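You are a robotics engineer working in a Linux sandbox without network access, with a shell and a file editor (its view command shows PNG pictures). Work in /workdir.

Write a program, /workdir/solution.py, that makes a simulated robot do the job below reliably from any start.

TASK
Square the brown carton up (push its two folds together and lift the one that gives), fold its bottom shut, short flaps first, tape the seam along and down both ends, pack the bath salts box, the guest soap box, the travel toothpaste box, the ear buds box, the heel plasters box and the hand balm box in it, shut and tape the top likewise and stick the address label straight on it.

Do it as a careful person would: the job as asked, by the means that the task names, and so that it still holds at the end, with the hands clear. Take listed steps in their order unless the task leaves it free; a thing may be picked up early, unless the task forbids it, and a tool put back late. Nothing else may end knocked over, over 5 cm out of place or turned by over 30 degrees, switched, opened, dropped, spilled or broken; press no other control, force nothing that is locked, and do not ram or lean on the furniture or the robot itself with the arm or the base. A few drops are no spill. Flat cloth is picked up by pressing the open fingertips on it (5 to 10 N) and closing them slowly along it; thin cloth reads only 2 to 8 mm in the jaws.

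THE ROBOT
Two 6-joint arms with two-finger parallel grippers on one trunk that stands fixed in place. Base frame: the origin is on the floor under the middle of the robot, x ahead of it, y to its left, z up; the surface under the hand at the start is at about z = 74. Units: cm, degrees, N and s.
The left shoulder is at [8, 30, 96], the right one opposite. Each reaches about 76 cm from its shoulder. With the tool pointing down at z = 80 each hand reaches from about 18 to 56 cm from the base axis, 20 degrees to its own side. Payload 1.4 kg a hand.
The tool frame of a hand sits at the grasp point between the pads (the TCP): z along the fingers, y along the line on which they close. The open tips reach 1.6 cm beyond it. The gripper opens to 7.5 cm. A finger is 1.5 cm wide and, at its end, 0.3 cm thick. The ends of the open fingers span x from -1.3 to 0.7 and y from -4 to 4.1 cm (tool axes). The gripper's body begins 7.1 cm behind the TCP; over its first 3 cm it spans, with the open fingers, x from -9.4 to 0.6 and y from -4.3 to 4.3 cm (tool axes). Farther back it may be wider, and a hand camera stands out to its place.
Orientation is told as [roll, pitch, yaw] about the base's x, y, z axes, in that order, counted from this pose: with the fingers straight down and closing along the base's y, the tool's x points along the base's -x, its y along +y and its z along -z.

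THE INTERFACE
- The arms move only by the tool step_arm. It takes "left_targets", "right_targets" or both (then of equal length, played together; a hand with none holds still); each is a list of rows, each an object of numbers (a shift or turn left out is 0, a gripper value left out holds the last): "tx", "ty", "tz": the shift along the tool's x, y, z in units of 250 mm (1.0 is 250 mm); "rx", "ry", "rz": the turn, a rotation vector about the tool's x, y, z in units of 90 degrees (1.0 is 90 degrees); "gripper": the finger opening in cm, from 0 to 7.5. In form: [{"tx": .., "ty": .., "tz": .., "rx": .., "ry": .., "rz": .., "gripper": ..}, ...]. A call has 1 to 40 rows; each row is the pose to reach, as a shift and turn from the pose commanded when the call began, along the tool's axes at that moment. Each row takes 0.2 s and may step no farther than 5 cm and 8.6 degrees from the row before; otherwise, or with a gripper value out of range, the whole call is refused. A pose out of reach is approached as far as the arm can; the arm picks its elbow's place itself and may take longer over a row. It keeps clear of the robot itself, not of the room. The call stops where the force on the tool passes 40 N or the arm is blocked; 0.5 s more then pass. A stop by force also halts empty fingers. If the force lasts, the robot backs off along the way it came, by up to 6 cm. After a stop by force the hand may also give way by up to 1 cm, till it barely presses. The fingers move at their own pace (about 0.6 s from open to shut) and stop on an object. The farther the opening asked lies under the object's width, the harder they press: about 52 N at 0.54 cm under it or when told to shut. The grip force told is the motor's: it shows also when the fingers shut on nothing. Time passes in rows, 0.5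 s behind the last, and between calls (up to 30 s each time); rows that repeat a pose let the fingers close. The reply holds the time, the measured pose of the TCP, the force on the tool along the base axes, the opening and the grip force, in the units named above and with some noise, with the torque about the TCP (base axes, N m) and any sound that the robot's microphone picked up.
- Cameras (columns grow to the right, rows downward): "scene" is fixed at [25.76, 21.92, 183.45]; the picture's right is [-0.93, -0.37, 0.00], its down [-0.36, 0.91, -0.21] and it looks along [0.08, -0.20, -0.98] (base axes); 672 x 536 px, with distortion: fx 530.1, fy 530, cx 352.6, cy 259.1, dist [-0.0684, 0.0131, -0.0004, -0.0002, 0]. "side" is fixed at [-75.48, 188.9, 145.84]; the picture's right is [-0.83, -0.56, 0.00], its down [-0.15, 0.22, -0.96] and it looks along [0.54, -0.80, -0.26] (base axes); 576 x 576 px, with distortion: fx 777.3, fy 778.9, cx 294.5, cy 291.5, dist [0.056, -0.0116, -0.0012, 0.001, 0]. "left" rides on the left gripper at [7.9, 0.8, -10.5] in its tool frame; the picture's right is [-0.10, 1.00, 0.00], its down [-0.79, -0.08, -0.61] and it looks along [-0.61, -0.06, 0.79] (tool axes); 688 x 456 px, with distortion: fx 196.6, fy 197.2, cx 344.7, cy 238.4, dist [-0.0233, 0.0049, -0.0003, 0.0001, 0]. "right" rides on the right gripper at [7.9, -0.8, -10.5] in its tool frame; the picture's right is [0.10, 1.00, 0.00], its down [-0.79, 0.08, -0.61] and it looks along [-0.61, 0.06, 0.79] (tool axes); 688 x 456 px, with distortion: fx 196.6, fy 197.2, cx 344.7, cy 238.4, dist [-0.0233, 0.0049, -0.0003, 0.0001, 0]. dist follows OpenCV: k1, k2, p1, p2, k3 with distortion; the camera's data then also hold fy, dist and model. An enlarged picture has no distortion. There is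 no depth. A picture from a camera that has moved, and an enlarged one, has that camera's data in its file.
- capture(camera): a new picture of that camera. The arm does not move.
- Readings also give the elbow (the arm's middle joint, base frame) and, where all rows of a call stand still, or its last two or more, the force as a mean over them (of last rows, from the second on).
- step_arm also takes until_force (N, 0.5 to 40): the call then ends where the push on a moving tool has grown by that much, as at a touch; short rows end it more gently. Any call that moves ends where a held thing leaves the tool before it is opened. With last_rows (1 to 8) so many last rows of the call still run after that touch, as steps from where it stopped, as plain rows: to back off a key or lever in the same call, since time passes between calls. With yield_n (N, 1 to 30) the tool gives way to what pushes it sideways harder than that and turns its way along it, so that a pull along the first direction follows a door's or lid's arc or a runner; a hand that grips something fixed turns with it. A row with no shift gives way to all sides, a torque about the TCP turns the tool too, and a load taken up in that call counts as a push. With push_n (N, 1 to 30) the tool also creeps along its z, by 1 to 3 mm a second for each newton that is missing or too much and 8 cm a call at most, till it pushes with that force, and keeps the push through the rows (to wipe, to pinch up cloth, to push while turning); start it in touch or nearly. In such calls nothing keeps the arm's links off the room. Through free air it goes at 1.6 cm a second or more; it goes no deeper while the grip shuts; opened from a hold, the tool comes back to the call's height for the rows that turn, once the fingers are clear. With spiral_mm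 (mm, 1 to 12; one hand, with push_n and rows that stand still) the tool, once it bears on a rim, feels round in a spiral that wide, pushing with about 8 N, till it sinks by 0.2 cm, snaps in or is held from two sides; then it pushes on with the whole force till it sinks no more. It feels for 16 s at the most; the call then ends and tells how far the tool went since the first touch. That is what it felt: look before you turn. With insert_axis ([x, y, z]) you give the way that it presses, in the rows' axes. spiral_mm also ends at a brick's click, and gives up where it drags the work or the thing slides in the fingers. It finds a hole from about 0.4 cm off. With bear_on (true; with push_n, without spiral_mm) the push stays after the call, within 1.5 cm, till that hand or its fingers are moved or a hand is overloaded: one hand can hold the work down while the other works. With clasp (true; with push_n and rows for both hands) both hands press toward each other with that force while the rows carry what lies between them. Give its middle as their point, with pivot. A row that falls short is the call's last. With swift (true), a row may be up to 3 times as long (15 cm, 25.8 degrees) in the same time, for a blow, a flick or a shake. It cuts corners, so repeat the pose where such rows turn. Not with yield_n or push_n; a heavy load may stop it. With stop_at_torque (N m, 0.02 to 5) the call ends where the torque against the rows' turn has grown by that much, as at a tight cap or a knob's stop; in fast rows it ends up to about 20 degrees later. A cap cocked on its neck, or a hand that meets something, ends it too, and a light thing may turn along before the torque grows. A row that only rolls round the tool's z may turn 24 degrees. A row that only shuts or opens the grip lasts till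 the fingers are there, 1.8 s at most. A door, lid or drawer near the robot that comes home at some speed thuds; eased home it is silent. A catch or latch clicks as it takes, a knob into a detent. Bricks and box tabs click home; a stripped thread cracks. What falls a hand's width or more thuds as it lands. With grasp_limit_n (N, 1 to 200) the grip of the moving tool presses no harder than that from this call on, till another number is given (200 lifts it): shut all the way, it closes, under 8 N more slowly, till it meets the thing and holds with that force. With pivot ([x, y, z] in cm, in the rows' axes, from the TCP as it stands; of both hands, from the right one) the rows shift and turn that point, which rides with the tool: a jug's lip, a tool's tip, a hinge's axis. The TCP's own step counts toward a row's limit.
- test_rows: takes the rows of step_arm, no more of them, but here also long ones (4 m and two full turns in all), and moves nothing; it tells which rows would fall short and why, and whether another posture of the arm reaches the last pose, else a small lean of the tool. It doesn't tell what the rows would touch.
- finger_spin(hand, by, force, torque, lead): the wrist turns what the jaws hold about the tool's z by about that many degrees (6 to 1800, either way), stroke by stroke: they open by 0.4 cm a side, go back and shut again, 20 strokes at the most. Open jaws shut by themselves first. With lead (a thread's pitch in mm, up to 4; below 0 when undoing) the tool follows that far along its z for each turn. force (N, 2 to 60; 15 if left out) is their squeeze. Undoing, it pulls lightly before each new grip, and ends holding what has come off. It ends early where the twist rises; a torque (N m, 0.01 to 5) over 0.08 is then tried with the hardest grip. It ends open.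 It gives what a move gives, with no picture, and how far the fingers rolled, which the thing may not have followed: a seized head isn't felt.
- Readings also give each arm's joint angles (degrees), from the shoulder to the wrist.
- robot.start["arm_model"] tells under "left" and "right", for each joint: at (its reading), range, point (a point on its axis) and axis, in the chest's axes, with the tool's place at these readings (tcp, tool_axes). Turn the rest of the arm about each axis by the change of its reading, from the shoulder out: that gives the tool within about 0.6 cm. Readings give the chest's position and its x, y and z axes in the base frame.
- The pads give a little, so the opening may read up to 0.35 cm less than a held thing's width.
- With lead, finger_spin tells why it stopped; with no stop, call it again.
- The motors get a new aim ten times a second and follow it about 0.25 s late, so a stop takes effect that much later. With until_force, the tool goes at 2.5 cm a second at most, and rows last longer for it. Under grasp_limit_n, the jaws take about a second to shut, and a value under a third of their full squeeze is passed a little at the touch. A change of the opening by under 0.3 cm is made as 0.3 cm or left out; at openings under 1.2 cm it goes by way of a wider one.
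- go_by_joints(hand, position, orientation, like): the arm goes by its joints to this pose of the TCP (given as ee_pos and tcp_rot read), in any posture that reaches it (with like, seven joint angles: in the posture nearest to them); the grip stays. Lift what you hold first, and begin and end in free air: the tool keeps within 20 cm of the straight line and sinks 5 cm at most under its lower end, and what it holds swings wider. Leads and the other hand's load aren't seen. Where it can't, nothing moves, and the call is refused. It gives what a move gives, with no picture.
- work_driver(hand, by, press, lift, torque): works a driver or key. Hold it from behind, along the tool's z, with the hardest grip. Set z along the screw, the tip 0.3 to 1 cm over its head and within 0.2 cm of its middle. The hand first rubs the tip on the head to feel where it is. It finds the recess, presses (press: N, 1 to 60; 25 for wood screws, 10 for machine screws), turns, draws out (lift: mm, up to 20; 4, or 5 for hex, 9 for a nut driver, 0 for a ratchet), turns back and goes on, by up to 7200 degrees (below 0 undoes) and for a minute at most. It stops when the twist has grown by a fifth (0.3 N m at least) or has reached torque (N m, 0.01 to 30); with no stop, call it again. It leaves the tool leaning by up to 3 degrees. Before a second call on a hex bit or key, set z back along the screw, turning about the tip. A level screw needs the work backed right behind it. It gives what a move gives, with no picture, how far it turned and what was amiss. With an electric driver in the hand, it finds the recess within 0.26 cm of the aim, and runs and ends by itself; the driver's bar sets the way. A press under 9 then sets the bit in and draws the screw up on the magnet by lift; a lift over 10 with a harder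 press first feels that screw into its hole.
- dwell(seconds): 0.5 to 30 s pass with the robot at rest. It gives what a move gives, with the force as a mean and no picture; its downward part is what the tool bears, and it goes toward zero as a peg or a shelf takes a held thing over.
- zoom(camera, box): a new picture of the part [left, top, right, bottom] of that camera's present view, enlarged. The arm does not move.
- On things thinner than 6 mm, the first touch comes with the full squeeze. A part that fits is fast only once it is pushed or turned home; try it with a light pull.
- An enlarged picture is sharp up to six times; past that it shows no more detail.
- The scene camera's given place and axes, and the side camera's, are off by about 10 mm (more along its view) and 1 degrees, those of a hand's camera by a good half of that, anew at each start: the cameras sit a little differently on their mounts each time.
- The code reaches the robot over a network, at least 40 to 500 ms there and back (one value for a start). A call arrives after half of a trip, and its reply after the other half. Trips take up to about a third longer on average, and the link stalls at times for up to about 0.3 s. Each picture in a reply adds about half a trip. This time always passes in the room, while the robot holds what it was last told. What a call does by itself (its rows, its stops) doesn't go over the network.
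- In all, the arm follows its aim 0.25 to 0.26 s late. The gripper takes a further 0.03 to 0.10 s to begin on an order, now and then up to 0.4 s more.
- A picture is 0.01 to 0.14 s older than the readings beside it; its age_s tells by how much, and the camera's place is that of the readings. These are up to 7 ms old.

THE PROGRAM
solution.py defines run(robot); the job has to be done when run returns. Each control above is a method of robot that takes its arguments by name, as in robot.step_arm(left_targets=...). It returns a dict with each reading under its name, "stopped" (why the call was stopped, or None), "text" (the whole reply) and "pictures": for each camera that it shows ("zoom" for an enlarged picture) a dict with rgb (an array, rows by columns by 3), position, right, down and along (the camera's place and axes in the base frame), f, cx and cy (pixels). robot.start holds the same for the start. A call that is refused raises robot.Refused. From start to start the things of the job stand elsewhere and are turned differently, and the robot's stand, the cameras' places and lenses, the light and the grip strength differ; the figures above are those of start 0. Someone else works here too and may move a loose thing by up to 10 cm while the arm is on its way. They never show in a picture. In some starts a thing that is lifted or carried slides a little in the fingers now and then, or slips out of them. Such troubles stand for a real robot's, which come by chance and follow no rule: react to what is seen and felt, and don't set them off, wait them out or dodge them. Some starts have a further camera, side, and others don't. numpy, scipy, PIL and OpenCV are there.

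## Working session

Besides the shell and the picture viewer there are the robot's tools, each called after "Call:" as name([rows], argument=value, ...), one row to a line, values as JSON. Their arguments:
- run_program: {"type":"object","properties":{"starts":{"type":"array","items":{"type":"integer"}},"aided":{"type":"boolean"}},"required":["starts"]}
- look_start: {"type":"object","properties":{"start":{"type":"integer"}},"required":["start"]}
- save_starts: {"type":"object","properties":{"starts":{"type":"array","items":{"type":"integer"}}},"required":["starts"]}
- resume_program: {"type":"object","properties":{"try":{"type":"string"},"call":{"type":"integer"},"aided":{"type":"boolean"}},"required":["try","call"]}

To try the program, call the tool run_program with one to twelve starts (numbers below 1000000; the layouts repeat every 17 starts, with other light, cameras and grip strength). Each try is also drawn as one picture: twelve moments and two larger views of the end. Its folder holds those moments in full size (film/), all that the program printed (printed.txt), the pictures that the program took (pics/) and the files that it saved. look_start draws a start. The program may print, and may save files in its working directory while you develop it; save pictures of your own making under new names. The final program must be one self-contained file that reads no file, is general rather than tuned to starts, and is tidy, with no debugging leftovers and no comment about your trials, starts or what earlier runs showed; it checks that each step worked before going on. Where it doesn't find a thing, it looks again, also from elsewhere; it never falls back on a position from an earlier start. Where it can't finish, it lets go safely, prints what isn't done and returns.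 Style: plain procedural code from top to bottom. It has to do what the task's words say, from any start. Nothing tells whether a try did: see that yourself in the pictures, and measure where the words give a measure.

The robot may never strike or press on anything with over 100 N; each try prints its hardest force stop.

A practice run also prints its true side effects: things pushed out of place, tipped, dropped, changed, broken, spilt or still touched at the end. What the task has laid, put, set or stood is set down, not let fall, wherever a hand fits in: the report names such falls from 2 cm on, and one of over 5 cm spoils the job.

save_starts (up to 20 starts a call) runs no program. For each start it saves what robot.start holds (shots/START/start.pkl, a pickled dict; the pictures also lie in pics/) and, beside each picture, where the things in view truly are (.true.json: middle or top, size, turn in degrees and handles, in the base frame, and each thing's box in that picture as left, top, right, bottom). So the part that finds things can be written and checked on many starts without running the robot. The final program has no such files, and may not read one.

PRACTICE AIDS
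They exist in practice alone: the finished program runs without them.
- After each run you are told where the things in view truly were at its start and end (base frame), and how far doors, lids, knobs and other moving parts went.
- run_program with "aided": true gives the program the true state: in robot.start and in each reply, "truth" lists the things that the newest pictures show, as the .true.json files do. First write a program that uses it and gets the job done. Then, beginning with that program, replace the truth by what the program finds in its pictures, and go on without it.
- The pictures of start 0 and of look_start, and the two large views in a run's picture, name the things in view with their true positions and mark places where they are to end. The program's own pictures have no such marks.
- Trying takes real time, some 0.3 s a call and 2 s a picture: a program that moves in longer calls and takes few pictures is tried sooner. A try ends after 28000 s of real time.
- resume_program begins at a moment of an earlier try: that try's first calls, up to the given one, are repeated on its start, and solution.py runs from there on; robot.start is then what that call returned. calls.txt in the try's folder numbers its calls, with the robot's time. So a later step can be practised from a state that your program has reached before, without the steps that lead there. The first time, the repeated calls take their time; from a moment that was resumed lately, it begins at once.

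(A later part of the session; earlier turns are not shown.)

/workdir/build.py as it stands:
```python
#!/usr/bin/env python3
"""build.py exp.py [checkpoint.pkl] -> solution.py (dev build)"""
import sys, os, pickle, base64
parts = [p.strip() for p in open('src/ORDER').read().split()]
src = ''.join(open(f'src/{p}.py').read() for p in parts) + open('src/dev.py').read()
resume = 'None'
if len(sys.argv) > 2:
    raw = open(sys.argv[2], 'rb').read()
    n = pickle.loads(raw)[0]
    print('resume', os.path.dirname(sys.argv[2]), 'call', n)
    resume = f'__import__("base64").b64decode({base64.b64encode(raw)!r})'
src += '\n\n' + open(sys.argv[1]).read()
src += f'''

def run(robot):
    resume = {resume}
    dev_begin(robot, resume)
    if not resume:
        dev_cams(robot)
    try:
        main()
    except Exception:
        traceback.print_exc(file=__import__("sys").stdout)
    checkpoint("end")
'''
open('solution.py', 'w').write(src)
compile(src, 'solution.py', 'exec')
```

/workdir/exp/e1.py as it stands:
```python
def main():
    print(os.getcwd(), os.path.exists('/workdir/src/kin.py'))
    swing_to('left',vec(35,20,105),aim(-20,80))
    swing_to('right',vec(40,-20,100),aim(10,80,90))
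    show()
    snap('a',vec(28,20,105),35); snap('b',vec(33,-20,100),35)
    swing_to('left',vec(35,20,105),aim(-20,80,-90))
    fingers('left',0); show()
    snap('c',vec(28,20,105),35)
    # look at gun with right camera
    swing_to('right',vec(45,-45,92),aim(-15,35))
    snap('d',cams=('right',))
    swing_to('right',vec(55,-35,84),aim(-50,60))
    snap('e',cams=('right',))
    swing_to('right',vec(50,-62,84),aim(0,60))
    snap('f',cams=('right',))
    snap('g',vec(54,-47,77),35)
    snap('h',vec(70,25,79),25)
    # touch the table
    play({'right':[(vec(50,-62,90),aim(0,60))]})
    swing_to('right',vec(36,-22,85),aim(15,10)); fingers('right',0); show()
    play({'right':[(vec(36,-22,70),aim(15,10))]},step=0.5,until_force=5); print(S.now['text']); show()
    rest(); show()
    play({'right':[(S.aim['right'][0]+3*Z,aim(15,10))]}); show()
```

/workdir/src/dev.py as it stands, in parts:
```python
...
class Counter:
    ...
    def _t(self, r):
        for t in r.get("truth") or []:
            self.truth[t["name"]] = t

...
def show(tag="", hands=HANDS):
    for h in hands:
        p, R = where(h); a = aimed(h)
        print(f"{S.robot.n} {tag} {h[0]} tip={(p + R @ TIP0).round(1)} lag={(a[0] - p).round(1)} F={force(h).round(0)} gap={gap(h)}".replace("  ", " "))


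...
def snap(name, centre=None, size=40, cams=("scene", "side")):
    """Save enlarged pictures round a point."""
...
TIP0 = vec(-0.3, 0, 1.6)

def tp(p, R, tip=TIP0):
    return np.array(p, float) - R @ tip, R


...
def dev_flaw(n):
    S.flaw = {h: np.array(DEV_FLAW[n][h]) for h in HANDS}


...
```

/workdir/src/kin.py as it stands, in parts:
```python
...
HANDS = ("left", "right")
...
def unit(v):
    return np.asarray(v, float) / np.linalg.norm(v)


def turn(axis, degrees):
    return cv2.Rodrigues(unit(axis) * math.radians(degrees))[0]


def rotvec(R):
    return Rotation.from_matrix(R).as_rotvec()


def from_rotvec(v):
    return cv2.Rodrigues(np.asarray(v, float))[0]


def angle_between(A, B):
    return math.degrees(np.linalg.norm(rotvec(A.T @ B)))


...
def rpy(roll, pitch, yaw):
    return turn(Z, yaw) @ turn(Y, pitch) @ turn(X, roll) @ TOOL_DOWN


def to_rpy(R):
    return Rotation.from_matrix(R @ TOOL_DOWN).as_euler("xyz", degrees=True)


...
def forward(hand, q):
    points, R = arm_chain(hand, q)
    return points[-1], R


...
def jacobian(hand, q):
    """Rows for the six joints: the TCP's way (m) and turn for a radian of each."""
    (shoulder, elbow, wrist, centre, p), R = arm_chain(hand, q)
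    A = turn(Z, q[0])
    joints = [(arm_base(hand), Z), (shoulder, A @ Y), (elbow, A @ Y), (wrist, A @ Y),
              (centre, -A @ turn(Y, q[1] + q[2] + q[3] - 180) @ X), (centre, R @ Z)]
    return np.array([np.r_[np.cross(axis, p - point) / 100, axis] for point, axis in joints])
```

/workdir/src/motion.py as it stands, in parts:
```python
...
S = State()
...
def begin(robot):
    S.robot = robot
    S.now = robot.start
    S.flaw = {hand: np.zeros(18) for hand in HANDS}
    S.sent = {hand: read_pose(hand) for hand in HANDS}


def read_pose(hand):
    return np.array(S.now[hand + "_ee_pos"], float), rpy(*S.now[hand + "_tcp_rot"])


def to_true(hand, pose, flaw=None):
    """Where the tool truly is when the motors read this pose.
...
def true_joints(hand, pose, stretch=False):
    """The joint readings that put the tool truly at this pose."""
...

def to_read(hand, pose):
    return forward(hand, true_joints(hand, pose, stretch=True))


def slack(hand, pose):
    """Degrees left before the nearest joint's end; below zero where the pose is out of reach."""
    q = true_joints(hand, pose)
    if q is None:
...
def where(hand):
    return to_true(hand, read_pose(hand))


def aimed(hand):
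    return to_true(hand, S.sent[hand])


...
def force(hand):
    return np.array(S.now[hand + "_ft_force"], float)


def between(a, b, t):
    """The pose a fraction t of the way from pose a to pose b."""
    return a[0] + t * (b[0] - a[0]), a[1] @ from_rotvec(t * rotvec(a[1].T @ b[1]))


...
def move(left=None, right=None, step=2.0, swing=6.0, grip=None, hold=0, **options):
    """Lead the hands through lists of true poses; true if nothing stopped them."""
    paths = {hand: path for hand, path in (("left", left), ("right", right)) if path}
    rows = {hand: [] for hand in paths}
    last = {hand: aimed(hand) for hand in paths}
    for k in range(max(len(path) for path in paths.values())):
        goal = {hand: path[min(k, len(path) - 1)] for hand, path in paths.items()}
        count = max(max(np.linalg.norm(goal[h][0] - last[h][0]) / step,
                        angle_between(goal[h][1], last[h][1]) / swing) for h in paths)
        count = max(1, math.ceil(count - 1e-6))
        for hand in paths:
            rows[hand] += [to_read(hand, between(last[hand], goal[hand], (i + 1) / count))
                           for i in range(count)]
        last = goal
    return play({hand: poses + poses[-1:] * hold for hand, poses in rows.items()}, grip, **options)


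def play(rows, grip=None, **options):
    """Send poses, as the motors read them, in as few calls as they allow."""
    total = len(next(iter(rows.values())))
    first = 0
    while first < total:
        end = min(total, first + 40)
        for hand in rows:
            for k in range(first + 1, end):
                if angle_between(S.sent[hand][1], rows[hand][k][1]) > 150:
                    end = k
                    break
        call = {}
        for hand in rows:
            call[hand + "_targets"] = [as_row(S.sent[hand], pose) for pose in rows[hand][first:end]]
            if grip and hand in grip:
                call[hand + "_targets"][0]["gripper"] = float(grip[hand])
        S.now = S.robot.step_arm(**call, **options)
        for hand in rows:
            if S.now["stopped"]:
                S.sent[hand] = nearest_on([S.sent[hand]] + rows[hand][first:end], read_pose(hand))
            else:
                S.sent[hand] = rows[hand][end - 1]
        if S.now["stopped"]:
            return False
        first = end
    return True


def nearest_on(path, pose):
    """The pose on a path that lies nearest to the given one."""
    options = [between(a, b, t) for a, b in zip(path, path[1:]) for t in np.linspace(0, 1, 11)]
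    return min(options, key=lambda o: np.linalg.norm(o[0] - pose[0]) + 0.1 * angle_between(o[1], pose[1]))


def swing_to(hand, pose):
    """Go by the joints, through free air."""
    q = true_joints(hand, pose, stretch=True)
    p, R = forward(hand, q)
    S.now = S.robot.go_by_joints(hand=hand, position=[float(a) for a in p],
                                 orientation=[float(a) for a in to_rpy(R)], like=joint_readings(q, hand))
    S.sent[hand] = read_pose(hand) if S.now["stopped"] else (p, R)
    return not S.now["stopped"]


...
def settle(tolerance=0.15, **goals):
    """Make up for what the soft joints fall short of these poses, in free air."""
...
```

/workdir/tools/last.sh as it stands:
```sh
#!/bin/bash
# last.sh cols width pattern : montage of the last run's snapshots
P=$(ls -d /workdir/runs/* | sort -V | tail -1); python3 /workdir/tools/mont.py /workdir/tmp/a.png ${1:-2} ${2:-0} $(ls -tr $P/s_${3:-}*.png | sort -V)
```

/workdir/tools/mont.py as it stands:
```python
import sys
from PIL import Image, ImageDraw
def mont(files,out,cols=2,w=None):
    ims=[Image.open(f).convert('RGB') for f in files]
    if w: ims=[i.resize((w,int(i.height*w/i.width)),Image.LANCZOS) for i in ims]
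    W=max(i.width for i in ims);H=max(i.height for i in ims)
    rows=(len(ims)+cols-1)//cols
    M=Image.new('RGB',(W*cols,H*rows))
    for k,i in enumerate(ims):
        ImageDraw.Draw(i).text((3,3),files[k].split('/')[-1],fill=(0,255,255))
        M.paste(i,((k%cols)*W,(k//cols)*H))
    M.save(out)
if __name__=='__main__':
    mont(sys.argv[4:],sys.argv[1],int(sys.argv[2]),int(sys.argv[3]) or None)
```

View /workdir/tmp/a.png

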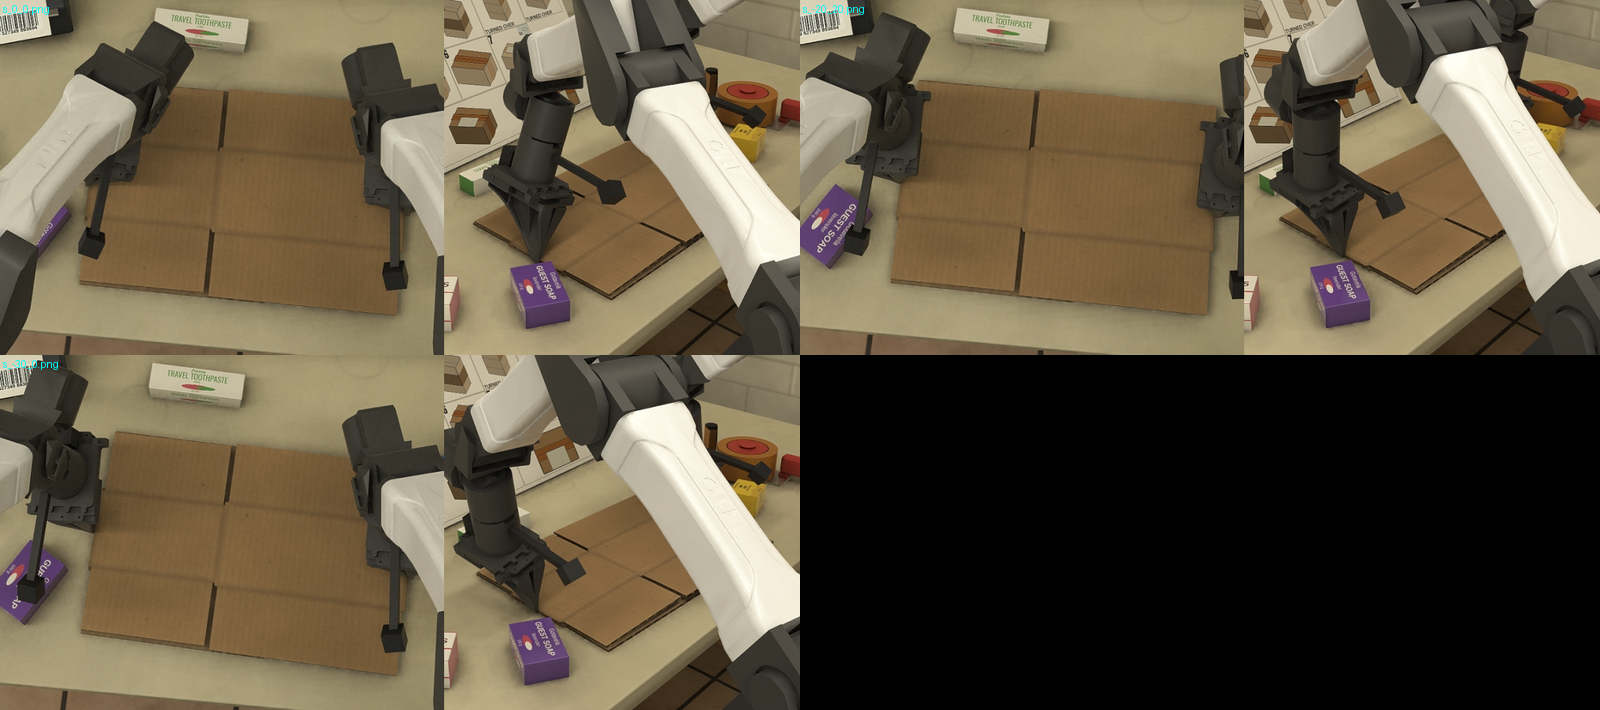

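```bash
cd /workdir; python3 - <<'EOF'
s=open('src/motion.py').read()
s=s.replace('''    S.sent = {hand: read_pose(hand) for hand in HANDS}
''','''    S.sent = {hand: read_pose(hand) for hand in HANDS}
    S.goal = {}
''')
s=s.replace('''def to_read(hand, pose):
    return forward(hand, true_joints(hand, pose, stretch=True))
''','''def to_read(hand, pose):
    """The pose to send for a true one; its third part, if any, is a force for the TCP to exert there."""
    q = true_joints(hand, pose, stretch=True)
    if len(pose) > 2:
        q = q + np.degrees(jacobian(hand, q)[:, :3] @ pose[2] / JOINT_STIFFNESS)
    return forward(hand, q)
''')
s=s.replace('''def aimed(hand):
    return to_true(hand, S.sent[hand])
''','''def aimed(hand):
    return S.goal.get(hand) or to_true(hand, S.sent[hand])
''')
s=s.replace('''    return a[0] + t * (b[0] - a[0]), a[1] @ from_rotvec(t * rotvec(a[1].T @ b[1]))
''','''    push = sum(share * pose[2] for share, pose in ((1 - t, a), (t, b)) if len(pose) > 2)
    return a[0] + t * (b[0] - a[0]), a[1] @ from_rotvec(t * rotvec(a[1].T @ b[1])), push + np.zeros(3)
''')
a=s.index('        count = max(max(np');b=s.index('def play(')
s=s[:a]+'''        ends = [(to_read(h, last[h]), to_read(h, goal[h])) for h in paths]
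        count = max(max(np.linalg.norm(b[0] - a[0]) / step, angle_between(a[1], b[1]) / swing) for a, b in ends)
        count = max(1, math.ceil(count - 1e-6))
        for hand in paths:
            rows[hand] += [to_read(hand, between(last[hand], goal[hand], (i + 1) / count))
                           for i in range(count)]
        last = goal
    S.goal.update(last)
    return play({hand: poses + poses[-1:] * hold for hand, poses in rows.items()}, grip, **options)


'''+s[b:]
s=s.replace('''                S.sent[hand] = nearest_on([S.sent[hand]] + rows[hand][first:end], read_pose(hand))
''','''                S.sent[hand] = nearest_on([S.sent[hand]] + rows[hand][first:end], read_pose(hand))
                S.goal.pop(hand, None)
''')
s=s.replace('''    S.sent[hand] = read_pose(hand) if S.now["stopped"] else (p, R)
''','''    S.sent[hand] = read_pose(hand) if S.now["stopped"] else (p, R)
    S.goal.pop(hand, None)
''')
open('src/motion.py','w').write(s)
s=open('src/kin.py').read()
s=s.replace('\n\n\ndef vec','\nJOINT_STIFFNESS = np.array([80.0, 80.0, 80.0, 11.0, 11.0, 11.0])\n\n\ndef vec')
open('src/kin.py','w').write(s)
s=open('src/dev.py').read()
s=s.replace('''def tp(p, R, tip=TIP0):
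    return np.array(p, float) - R @ tip, R
''','''def tp(p, R, F=np.zeros(3), tip=TIP0):
    return np.array(p, float) - R @ tip, R, np.array(F, float)


def theta():
    T = S.robot.truth
    for k, t in T.items():
        if k.endswith("left wall") or k.endswith("right wall"): return t["now"]
        if k.endswith("back wall"): return round(180 - t["now"], 1)
''')
s=s.replace('''        for t in r.get("truth") or []:
''','''        if r.get("truth"):
            self.truth = {k: t for k, t in self.truth.items() if "now" not in t}
        for t in r.get("truth") or []:
''')
open('src/dev.py','w').write(s)
EOF
cat > exp/e5.py <<'EOF'
def main():
    dev_flaw(5)
    play({h:[S.sent[h]]*4 for h in HANDS},{'left':0,'right':0})
    for tl,tr,zl,zr in ((-42,35,0.2,1.2),(-42,25,0.2,0.8),(-30,35,0.2,1.5)):
        c=S.robot.truth['brown carton']; C=np.array(c['centre']); C[2]=74
        u=turn(Z,c['yaw'])@X; A=C-11*u; B=C+11*u; G=turn(Z,c['yaw']+90)
        RL=G@rpy(tl,-8,0); RR=G@rpy(tr,-8,0)
        swing_to('left',tp(A-1.5*u+8*Z,RL)); swing_to('right',tp(B+16.5*u+8*Z,RR))
        gl,gr=tp(A-1*u+(zl+0.2)*Z,RL),tp(B+16*u+zr*Z,RR)
        move([gl],[gr],step=1,hold=1); settle(left=gl,right=gr); show('down')
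        move([tp(A+zl*Z,RL,6*u-2*Z)],[tp(B+15*u+zr*Z,RR,-6*u)],step=0.5,hold=1); show('in')
        for F,h in ((15,0),(15,2),(25,2),(33,2)):
            d=unit(-37*u-h*Z)
            move([tp(A+zl*Z,RL,-F*d-2*Z)],[tp(B+15*u+(zr+h)*Z,RR,F*d)],step=0.7,hold=2)
            T=S.robot.truth
            print(F,h,theta(),T['brown carton']['tilt'],force('left'),force('right'),to_rpy(where('left')[1])[0].round(),to_rpy(where('right')[1])[0].round())
            if theta()>10: break
        snap(f'{tl}_{tr}l',A,14);snap(f'{tl}_{tr}r',B+15*u+2*Z,14)
        if theta()>10: break
        move([tp(A+zl*Z,RL,4*u),tp(A-1.5*u+0.3*Z,RL)],[tp(B+15*u+zr*Z,RR,-4*u),tp(B+16.5*u+1*Z,RR)],step=1); move([tp(A-1.5*u+8*Z,RL)],[tp(B+16.5*u+8*Z,RR)])
EOF
python3 build.py exp/e5.py
```

```text
(no output)
```

Call:
run_program(starts=[5], aided=true)

```text
start 5: the program ran to its end; ended at 70 s after 49 calls; force stops 0; side effects: none; picture: runs/009_start5/film.png
truly, at the start (base frame, cm): brown carton middle [50.3, 3.5, 74.2], turned -90.0 degrees; bath salts box middle [52.3, 31.6, 76.0], turned -140.0 degrees; brown carton inside top [45.8, 3.5, 81.8], turned -90.0 degrees; guest soap box middle [43.6, 20.6, 75.5], turned 149.0 degrees; travel toothpaste box middle [70.2, 3.2, 75.4], turned -93.0 degrees; ear buds box middle [60.4, -30.4, 75.9], turned 28.0 degrees; heel plasters box middle [54.5, 46.1, 75.2], turned -149.0 degrees; hand balm box middle [46.7, -31.2, 76.0], turned -75.0 degrees; address label middle [69.8, 25.5, 81.5], turned -74.0 degrees; brown carton back bottom flap middle [41.3, -11.5, 75.1], turned to 0.0 degrees (shut 90.0, open 0.0); brown carton right bottom flap middle [41.7, -15.0, 74.4], turned to -0.0 degrees (shut 90.0, open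 0.0); brown carton back wall middle [50.2, -11.5, 75.1], turned to 178.0 degrees (shut 90.0, open 0.0); brown carton front bottom flap middle [41.4, 3.5, 74.2], turned to 0.0 degrees (shut 90.0, open 0.0); brown carton left bottom flap middle [41.8, 7.0, 74.8], turned to 0.0 degrees (shut 90.0, open 0.0); brown carton left wall middle [50.3, 7.0, 74.8], turned to 2.0 degrees (shut 90.0, open 0.0); brown carton back top flap middle [59.1, -11.5, 75.1], turned to 0.0 degrees (shut 90.0, open 0.0)
truly, at the end (base frame, cm): brown carton middle [50.1, -0.9, 74.2], turned -90.0 degrees; bath salts box middle [52.3, 31.6, 76.0], turned -140.0 degrees; brown carton inside top [45.7, -0.9, 81.8], turned -90.0 degrees; guest soap box middle [43.6, 20.6, 75.5], turned 149.0 degrees; travel toothpaste box middle [70.2, 3.2, 75.4], turned -93.0 degrees; ear buds box middle [60.4, -30.4, 75.9], turned 28.0 degrees; heel plasters box middle [54.5, 46.1, 75.2], turned -149.0 degrees; hand balm box middle [46.7, -31.2, 76.0], turned -75.0 degrees; address label middle [69.8, 25.5, 81.5], turned -74.0 degrees; brown carton right wall middle [50.2, -19.4, 74.4], turned to 2.0 degrees (shut 90.0, open 0.0); brown carton back wall middle [50.2, -15.9, 75.1], turned to 178.0 degrees (shut 90.0, open 0.0); brown carton right bottom flap middle [41.7, -19.5, 74.4], turned to -0.0 degrees (shut 90.0, open 0.0); brown carton right top flap middle [58.7, -19.3, 74.4], turned to -0.0 degrees (shut 90.0, open 0.0); brown carton back bottom flap middle [41.3, -15.9, 75.1], turned to 0.0 degrees (shut 90.0, open 0.0); brown carton back top flap middle [59.1, -15.8, 75.1], turned to 0.0 degrees (shut 90.0, open 0.0); brown carton left wall middle [50.1, 2.6, 74.8], turned to 2.0 degrees (shut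 90.0, open 0.0)
truly, parts that move: brown carton back bottom flap turns from 90 (shut) to 0 (open) degrees: 0 at the start, 0 to 0 on the way, 0 at the end; brown carton right bottom flap turns from 90 (shut) to 0 (open) degrees: -0 at the start, -0 to -0 on the way, -0 at the end; brown carton back wall turns from 90 (shut) to 0 (open) degrees: 178 at the start, 171.3 to 178 on the way, 178 at the end; brown carton front bottom flap turns from 90 (shut) to 0 (open) degrees: 0 at the start, 0 to 0 on the way, 0 at the end; brown carton left bottom flap turns from 90 (shut) to 0 (open) degrees: 0 at the start, 0 to 0 on the way, 0 at the end; brown carton left wall turns from 90 (shut) to 0 (open) degrees: 2 at the start, 2 to 8.7 on the way, 2 at the end; brown carton back top flap turns from 90 (shut) to 0 (open) degrees: 0 at the start, 0 to 0 on the way, 0 at the end; brown carton left top flap turns from 90 (shut) to 0 (open) degrees: 0 at the start, 0 to 0 on the way, 0 at the end
5 down l tip=[50.3 15.5 74.3] lag=[-0.3 -0.3 -0.6] F=[-4. 1. 4.] gap=0.0
5 down r tip=[ 50.3 -23.6 75.1] lag=[-0.3 0.4 -0.6] F=[ 1. -1. 2.] gap=0.0
6 in l tip=[50.1 14.4 74.3] lag=[ 0.2 0.1 -0.1] F=[-2. 4. 2.] gap=0.0
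6 in r tip=[ 50.2 -22.3 75.2] lag=[ 0.1 -0.2 -0. ] F=[ 1. -8. -0.] gap=0.0
15 0 2.0 0 [ 0.3 15.   1.9] [ -1.1 -13.9  -0.4] -43.0 37.0
15 2 5.5 0 [-4.8 13.9  1.8] [  2.5 -13.6  -3.5] -43.0 36.0
25 2 7.5 0 [-5.2 22.3  1.5] [ -1.3 -21.8   0.6] -43.0 37.0
33 2 8.7 0 [-1.5 29.1  1.2] [  4.6 -31.    0.8] -43.0 37.0
21 down l tip=[50.3 15.5 74.5] lag=[-0.5 -0.1 -0.9] F=[2. 0. 2.] gap=0.0
21 down r tip=[ 50.2 -23.5 74.9] lag=[-0.3 0.2 -0.6] F=[-0. -1. 2.] gap=0.0
22 in l tip=[49.9 14.4 74.3] lag=[ 0.3 0.1 -0.1] F=[-4. 6. 2.] gap=0.0
22 in r tip=[ 50.1 -22.3 74.9] lag=[ 0.1 -0.2 -0.1] F=[ 4. -7. -0.] gap=0.0
15 0 2.0 1 [ 3.3 14.2  2.3] [  3.8 -14.6  -0.1] -43.0 26.0
15 2 2.0 1 [-2.3 14.3  2.3] [  0.  -12.9  -2.6] -43.0 26.0
25 2 2.0 1 [ 0.7 23.   0.8] [  1.6 -22.1  -1.3] -43.0 27.0
33 2 2.0 1 [-0.2 29.5  0.5] [  8.  -31.9   0. ] -43.0 27.0
38 down l tip=[50.4 15.5 74.4] lag=[-0.3 -0.1 -0.8] F=[-0. 0. 2.] gap=0.0
38 down r tip=[ 50.4 -23.5 75.4] lag=[ 0.1 0.3 -0. ] F=[-6. -0. 1.] gap=0.0
39 in l tip=[50.1 14.4 74.2] lag=[ 0.3 0.1 -0. ] F=[-5. 6. 2.] gap=0.0
39 in r tip=[ 50.3 -22.2 75.5] lag=[ 0.1 -0.2 0.1] F=[ 3. -6. -0.] gap=0.0
15 0 2.0 0 [-2.9 13.9  1.7] [  4.3 -13.9  -1.3] -31.0 37.0
15 2 2.0 0 [ 0.  -0.4  0.6] [ 3.6  0.8 -2. ] -39.0 44.0
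25 2 2.0 0 [-0.4  0.  -0.6] [ 0.4 -1.3 -2.4] -47.0 52.0
33 2 2.0 0 [-0.5  0.4 -0.2] [ 3.2 -0.9 -1.2] -53.0 57.0
== checkpoint end at call 49 t=69.8
```

```bash
cd /workdir; tools/last.sh 2 700
```

```text
(no output)
```

View /workdir/tmp/a.png

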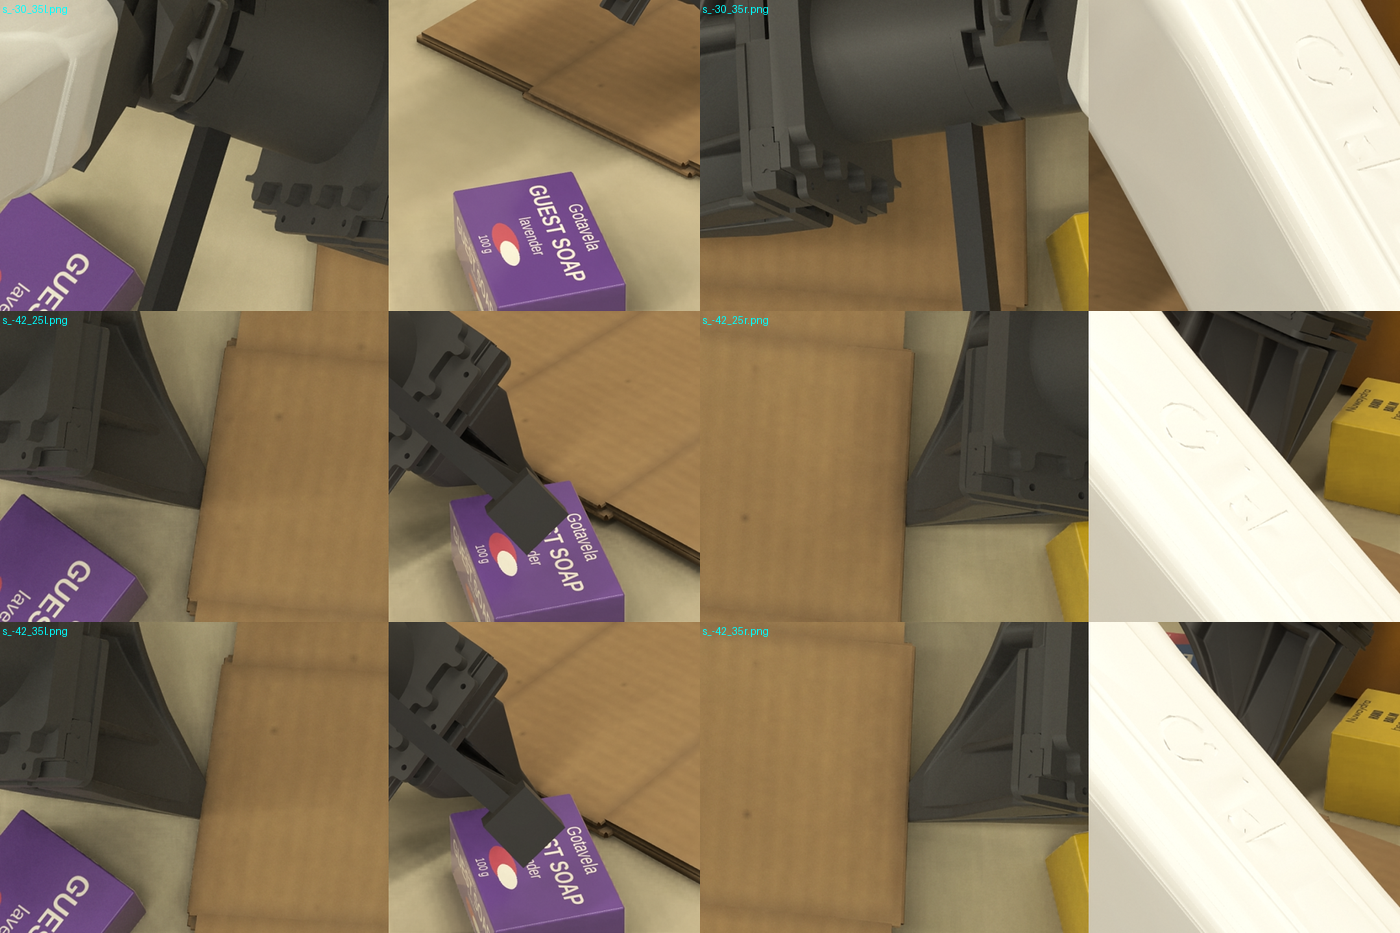

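```bash
cd /workdir; cat > exp/e5.py <<'EOF'
def main():
    dev_flaw(5)
    play({h:[S.sent[h]]*4 for h in HANDS},{'left':0,'right':0})
    first=True
    for tl,tr,zl,zr in ((-42,0,0.2,0.7),(-42,-10,0.2,0.7),(-42,10,0.2,0.7),(-42,15,0.2,1.0),(-35,0,0.2,0.7),(-28,0,0.2,0.7),(-20,0,0.2,0.7),(-48,0,0.2,0.7),(-42,35,0.2,1.0),(-30,30,0.2,1.2),(-20,20,0.2,1.1)):
        c=S.robot.truth['brown carton']; C=np.array(c['centre']); C[2]=74
        u=turn(Z,c['yaw'])@X; A=C-11*u; B=C+11*u; G=turn(Z,c['yaw']+90)
        RL=G@rpy(tl,-8,0); RR=G@rpy(tr,-8,0)
        if first: swing_to('left',tp(A-1.5*u+8*Z,RL)); swing_to('right',tp(B+16.5*u+8*Z,RR)); first=False
        move([tp(A-1.5*u+3*Z,RL)],[tp(B+16.5*u+3*Z,RR)])
        move([tp(A-1*u+zl*Z,RL,-3*Z),tp(A+zl*Z,RL,6*u-2*Z)],[tp(B+16*u+0.5*Z,RR,-3*Z),tp(B+15*u+zr*Z,RR,-6*u)],step=0.7,hold=1)
        out=[(where('right')[0]+RR@TIP0)[2].round(2)]
        for F,h in ((10,0),(10,2.5),(16,2.5),(22,2.5)):
            d=unit(-37*u-h*Z)
            move([tp(A+zl*Z,RL,-F*d-2*Z)],[tp(B+15*u+(zr+h)*Z,RR,F*d)],step=0.7,hold=2)
            out.append((F,theta(),S.robot.truth['brown carton']['tilt']))
            if theta()>3.5 or abs(force('right')[1])<4: break
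        print(tl,tr,zr,out)
        move([tp(A+zl*Z,RL,4*u),tp(A-1.5*u+0.3*Z,RL)],[tp(B+15*u+zr*Z,RR,-4*u),tp(B+16.5*u+1*Z,RR)],step=1); move([tp(A-1.5*u+3*Z,RL)],[tp(B+16.5*u+3*Z,RR)])
EOF
python3 build.py exp/e5.py
```

```text
(no output)
```

Call:
run_program(starts=[5], aided=true)

```text
start 5: the program ran to its end; ended at 182 s after 90 calls; force stops 0; side effects: none; picture: runs/010_start5/film.png
truly, at the start (base frame, cm): brown carton middle [50.3, 3.5, 74.2], turned -90.0 degrees; bath salts box middle [52.3, 31.6, 76.0], turned -140.0 degrees; brown carton inside top [45.8, 3.5, 81.8], turned -90.0 degrees; guest soap box middle [43.6, 20.6, 75.5], turned 149.0 degrees; travel toothpaste box middle [70.2, 3.2, 75.4], turned -93.0 degrees; ear buds box middle [60.4, -30.4, 75.9], turned 28.0 degrees; heel plasters box middle [54.5, 46.1, 75.2], turned -149.0 degrees; hand balm box middle [46.7, -31.2, 76.0], turned -75.0 degrees; address label middle [69.8, 25.5, 81.5], turned -74.0 degrees; brown carton back bottom flap middle [41.3, -11.5, 75.1], turned to 0.0 degrees (shut 90.0, open 0.0); brown carton right bottom flap middle [41.7, -15.0, 74.4], turned to -0.0 degrees (shut 90.0, open 0.0); brown carton back wall middle [50.2, -11.5, 75.1], turned to 178.0 degrees (shut 90.0, open 0.0); brown carton front bottom flap middle [41.4, 3.5, 74.2], turned to 0.0 degrees (shut 90.0, open 0.0); brown carton left bottom flap middle [41.8, 7.0, 74.8], turned to 0.0 degrees (shut 90.0, open 0.0); brown carton left wall middle [50.3, 7.0, 74.8], turned to 2.0 degrees (shut 90.0, open 0.0); brown carton back top flap middle [59.1, -11.5, 75.1], turned to 0.0 degrees (shut 90.0, open 0.0)
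truly, at the end (base frame, cm): brown carton middle [53.6, 6.1, 74.2], turned -93.0 degrees; bath salts box middle [52.3, 31.6, 76.0], turned -140.0 degrees; brown carton inside top [49.2, 6.3, 81.9], turned -93.0 degrees; guest soap box middle [43.5, 21.4, 75.5], turned 155.0 degrees; travel toothpaste box middle [70.2, 3.2, 75.4], turned -93.0 degrees; ear buds box middle [60.4, -30.4, 75.9], turned 28.0 degrees; heel plasters box middle [54.5, 46.1, 75.2], turned -149.0 degrees; hand balm box middle [46.7, -31.2, 76.0], turned -75.0 degrees; address label middle [69.8, 25.5, 81.5], turned -74.0 degrees; brown carton left wall middle [53.8, 9.6, 74.8], turned to 2.0 degrees (shut 90.0, open 0.0); brown carton right wall middle [52.7, -12.4, 74.4], turned to 2.0 degrees (shut 90.0, open 0.0); brown carton right bottom flap middle [44.2, -12.0, 74.4], turned to -0.1 degrees (shut 90.0, open 0.0); brown carton left bottom flap middle [45.3, 10.0, 74.8], turned to 0.1 degrees (shut 90.0, open 0.0); brown carton back wall middle [52.9, -8.9, 75.1], turned to 178.0 degrees (shut 90.0, open 0.0); brown carton left top flap middle [62.3, 9.1, 74.8], turned to 0.1 degrees (shut 90.0, open 0.0); brown carton back bottom flap middle [44.0, -8.5, 75.1], turned to 0.2 degrees (shut 90.0, open 0.0)
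truly, parts that move: brown carton back bottom flap turns from 90 (shut) to 0 (open) degrees: 0 at the start, 0 to 0.2 on the way, 0.2 at the end; brown carton right bottom flap turns from 90 (shut) to 0 (open) degrees: -0 at the start, -0.1 to -0 on the way, -0.1 at the end; brown carton back wall turns from 90 (shut) to 0 (open) degrees: 178 at the start, 171.4 to 178 on the way, 178 at the end; brown carton front bottom flap turns from 90 (shut) to 0 (open) degrees: 0 at the start, 0 to 0.1 on the way, 0.1 at the end; brown carton left bottom flap turns from 90 (shut) to 0 (open) degrees: 0 at the start, 0 to 0.1 on the way, 0.1 at the end; brown carton left wall turns from 90 (shut) to 0 (open) degrees: 2 at the start, 2 to 8.6 on the way, 2 at the end; brown carton back top flap turns from 90 (shut) to 0 (open) degrees: 0 at the start, 0 to 0.1 on the way, 0.1 at the end; brown carton left top flap turns from 90 (shut) to 0 (open) degrees: 0 at the start, 0 to 0.1 on the way, 0.1 at the end
-42 0 0.7 [np.float64(74.63), (10, 2.0, 0), (10, 2.0, 2), (16, 2.1, 3), (22, 8.6, 0)]
-42 -10 0.7 [np.float64(74.83), (10, 2.0, 0), (10, 2.0, 2), (16, 7.7, 0)]
-42 10 0.7 [np.float64(74.68), (10, 2.0, 0), (10, 2.0, 2), (16, 2.0, 2), (22, 2.0, 2)]
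-42 15 1.0 [np.float64(74.78), (10, 2.0, 0), (10, 2.0, 2), (16, 2.0, 3), (22, 2.0, 3)]
-35 0 0.7 [np.float64(74.63), (10, 2.0, 0), (10, 2.0, 2), (16, 2.0, 2), (22, 8.1, 0)]
-28 0 0.7 [np.float64(74.61), (10, 2.0, 0), (10, 2.0, 2), (16, 2.0, 2), (22, 8.0, 0)]
-20 0 0.7 [np.float64(74.81), (10, 2.0, 0), (10, 2.0, 2), (16, 2.0, 2), (22, 7.9, 0)]
-48 0 0.7 [np.float64(74.78), (10, 2.0, 0), (10, 2.0, 2), (16, 2.0, 3), (22, 8.6, 0)]
-42 35 1.0 [np.float64(74.96), (10, 2.0, 0), (10, 2.0, 2), (16, 2.0, 2), (22, 2.0, 2)]
-30 30 1.2 [np.float64(74.82), (10, 2.0, 0), (10, 2.0, 3), (16, 2.0, 3), (22, 2.0, 3)]
-20 20 1.1 [np.float64(74.77), (10, 2.0, 0), (10, 2.0, 2), (16, 2.0, 3), (22, 2.0, 3)]
== checkpoint end at call 90 t=182.0
```

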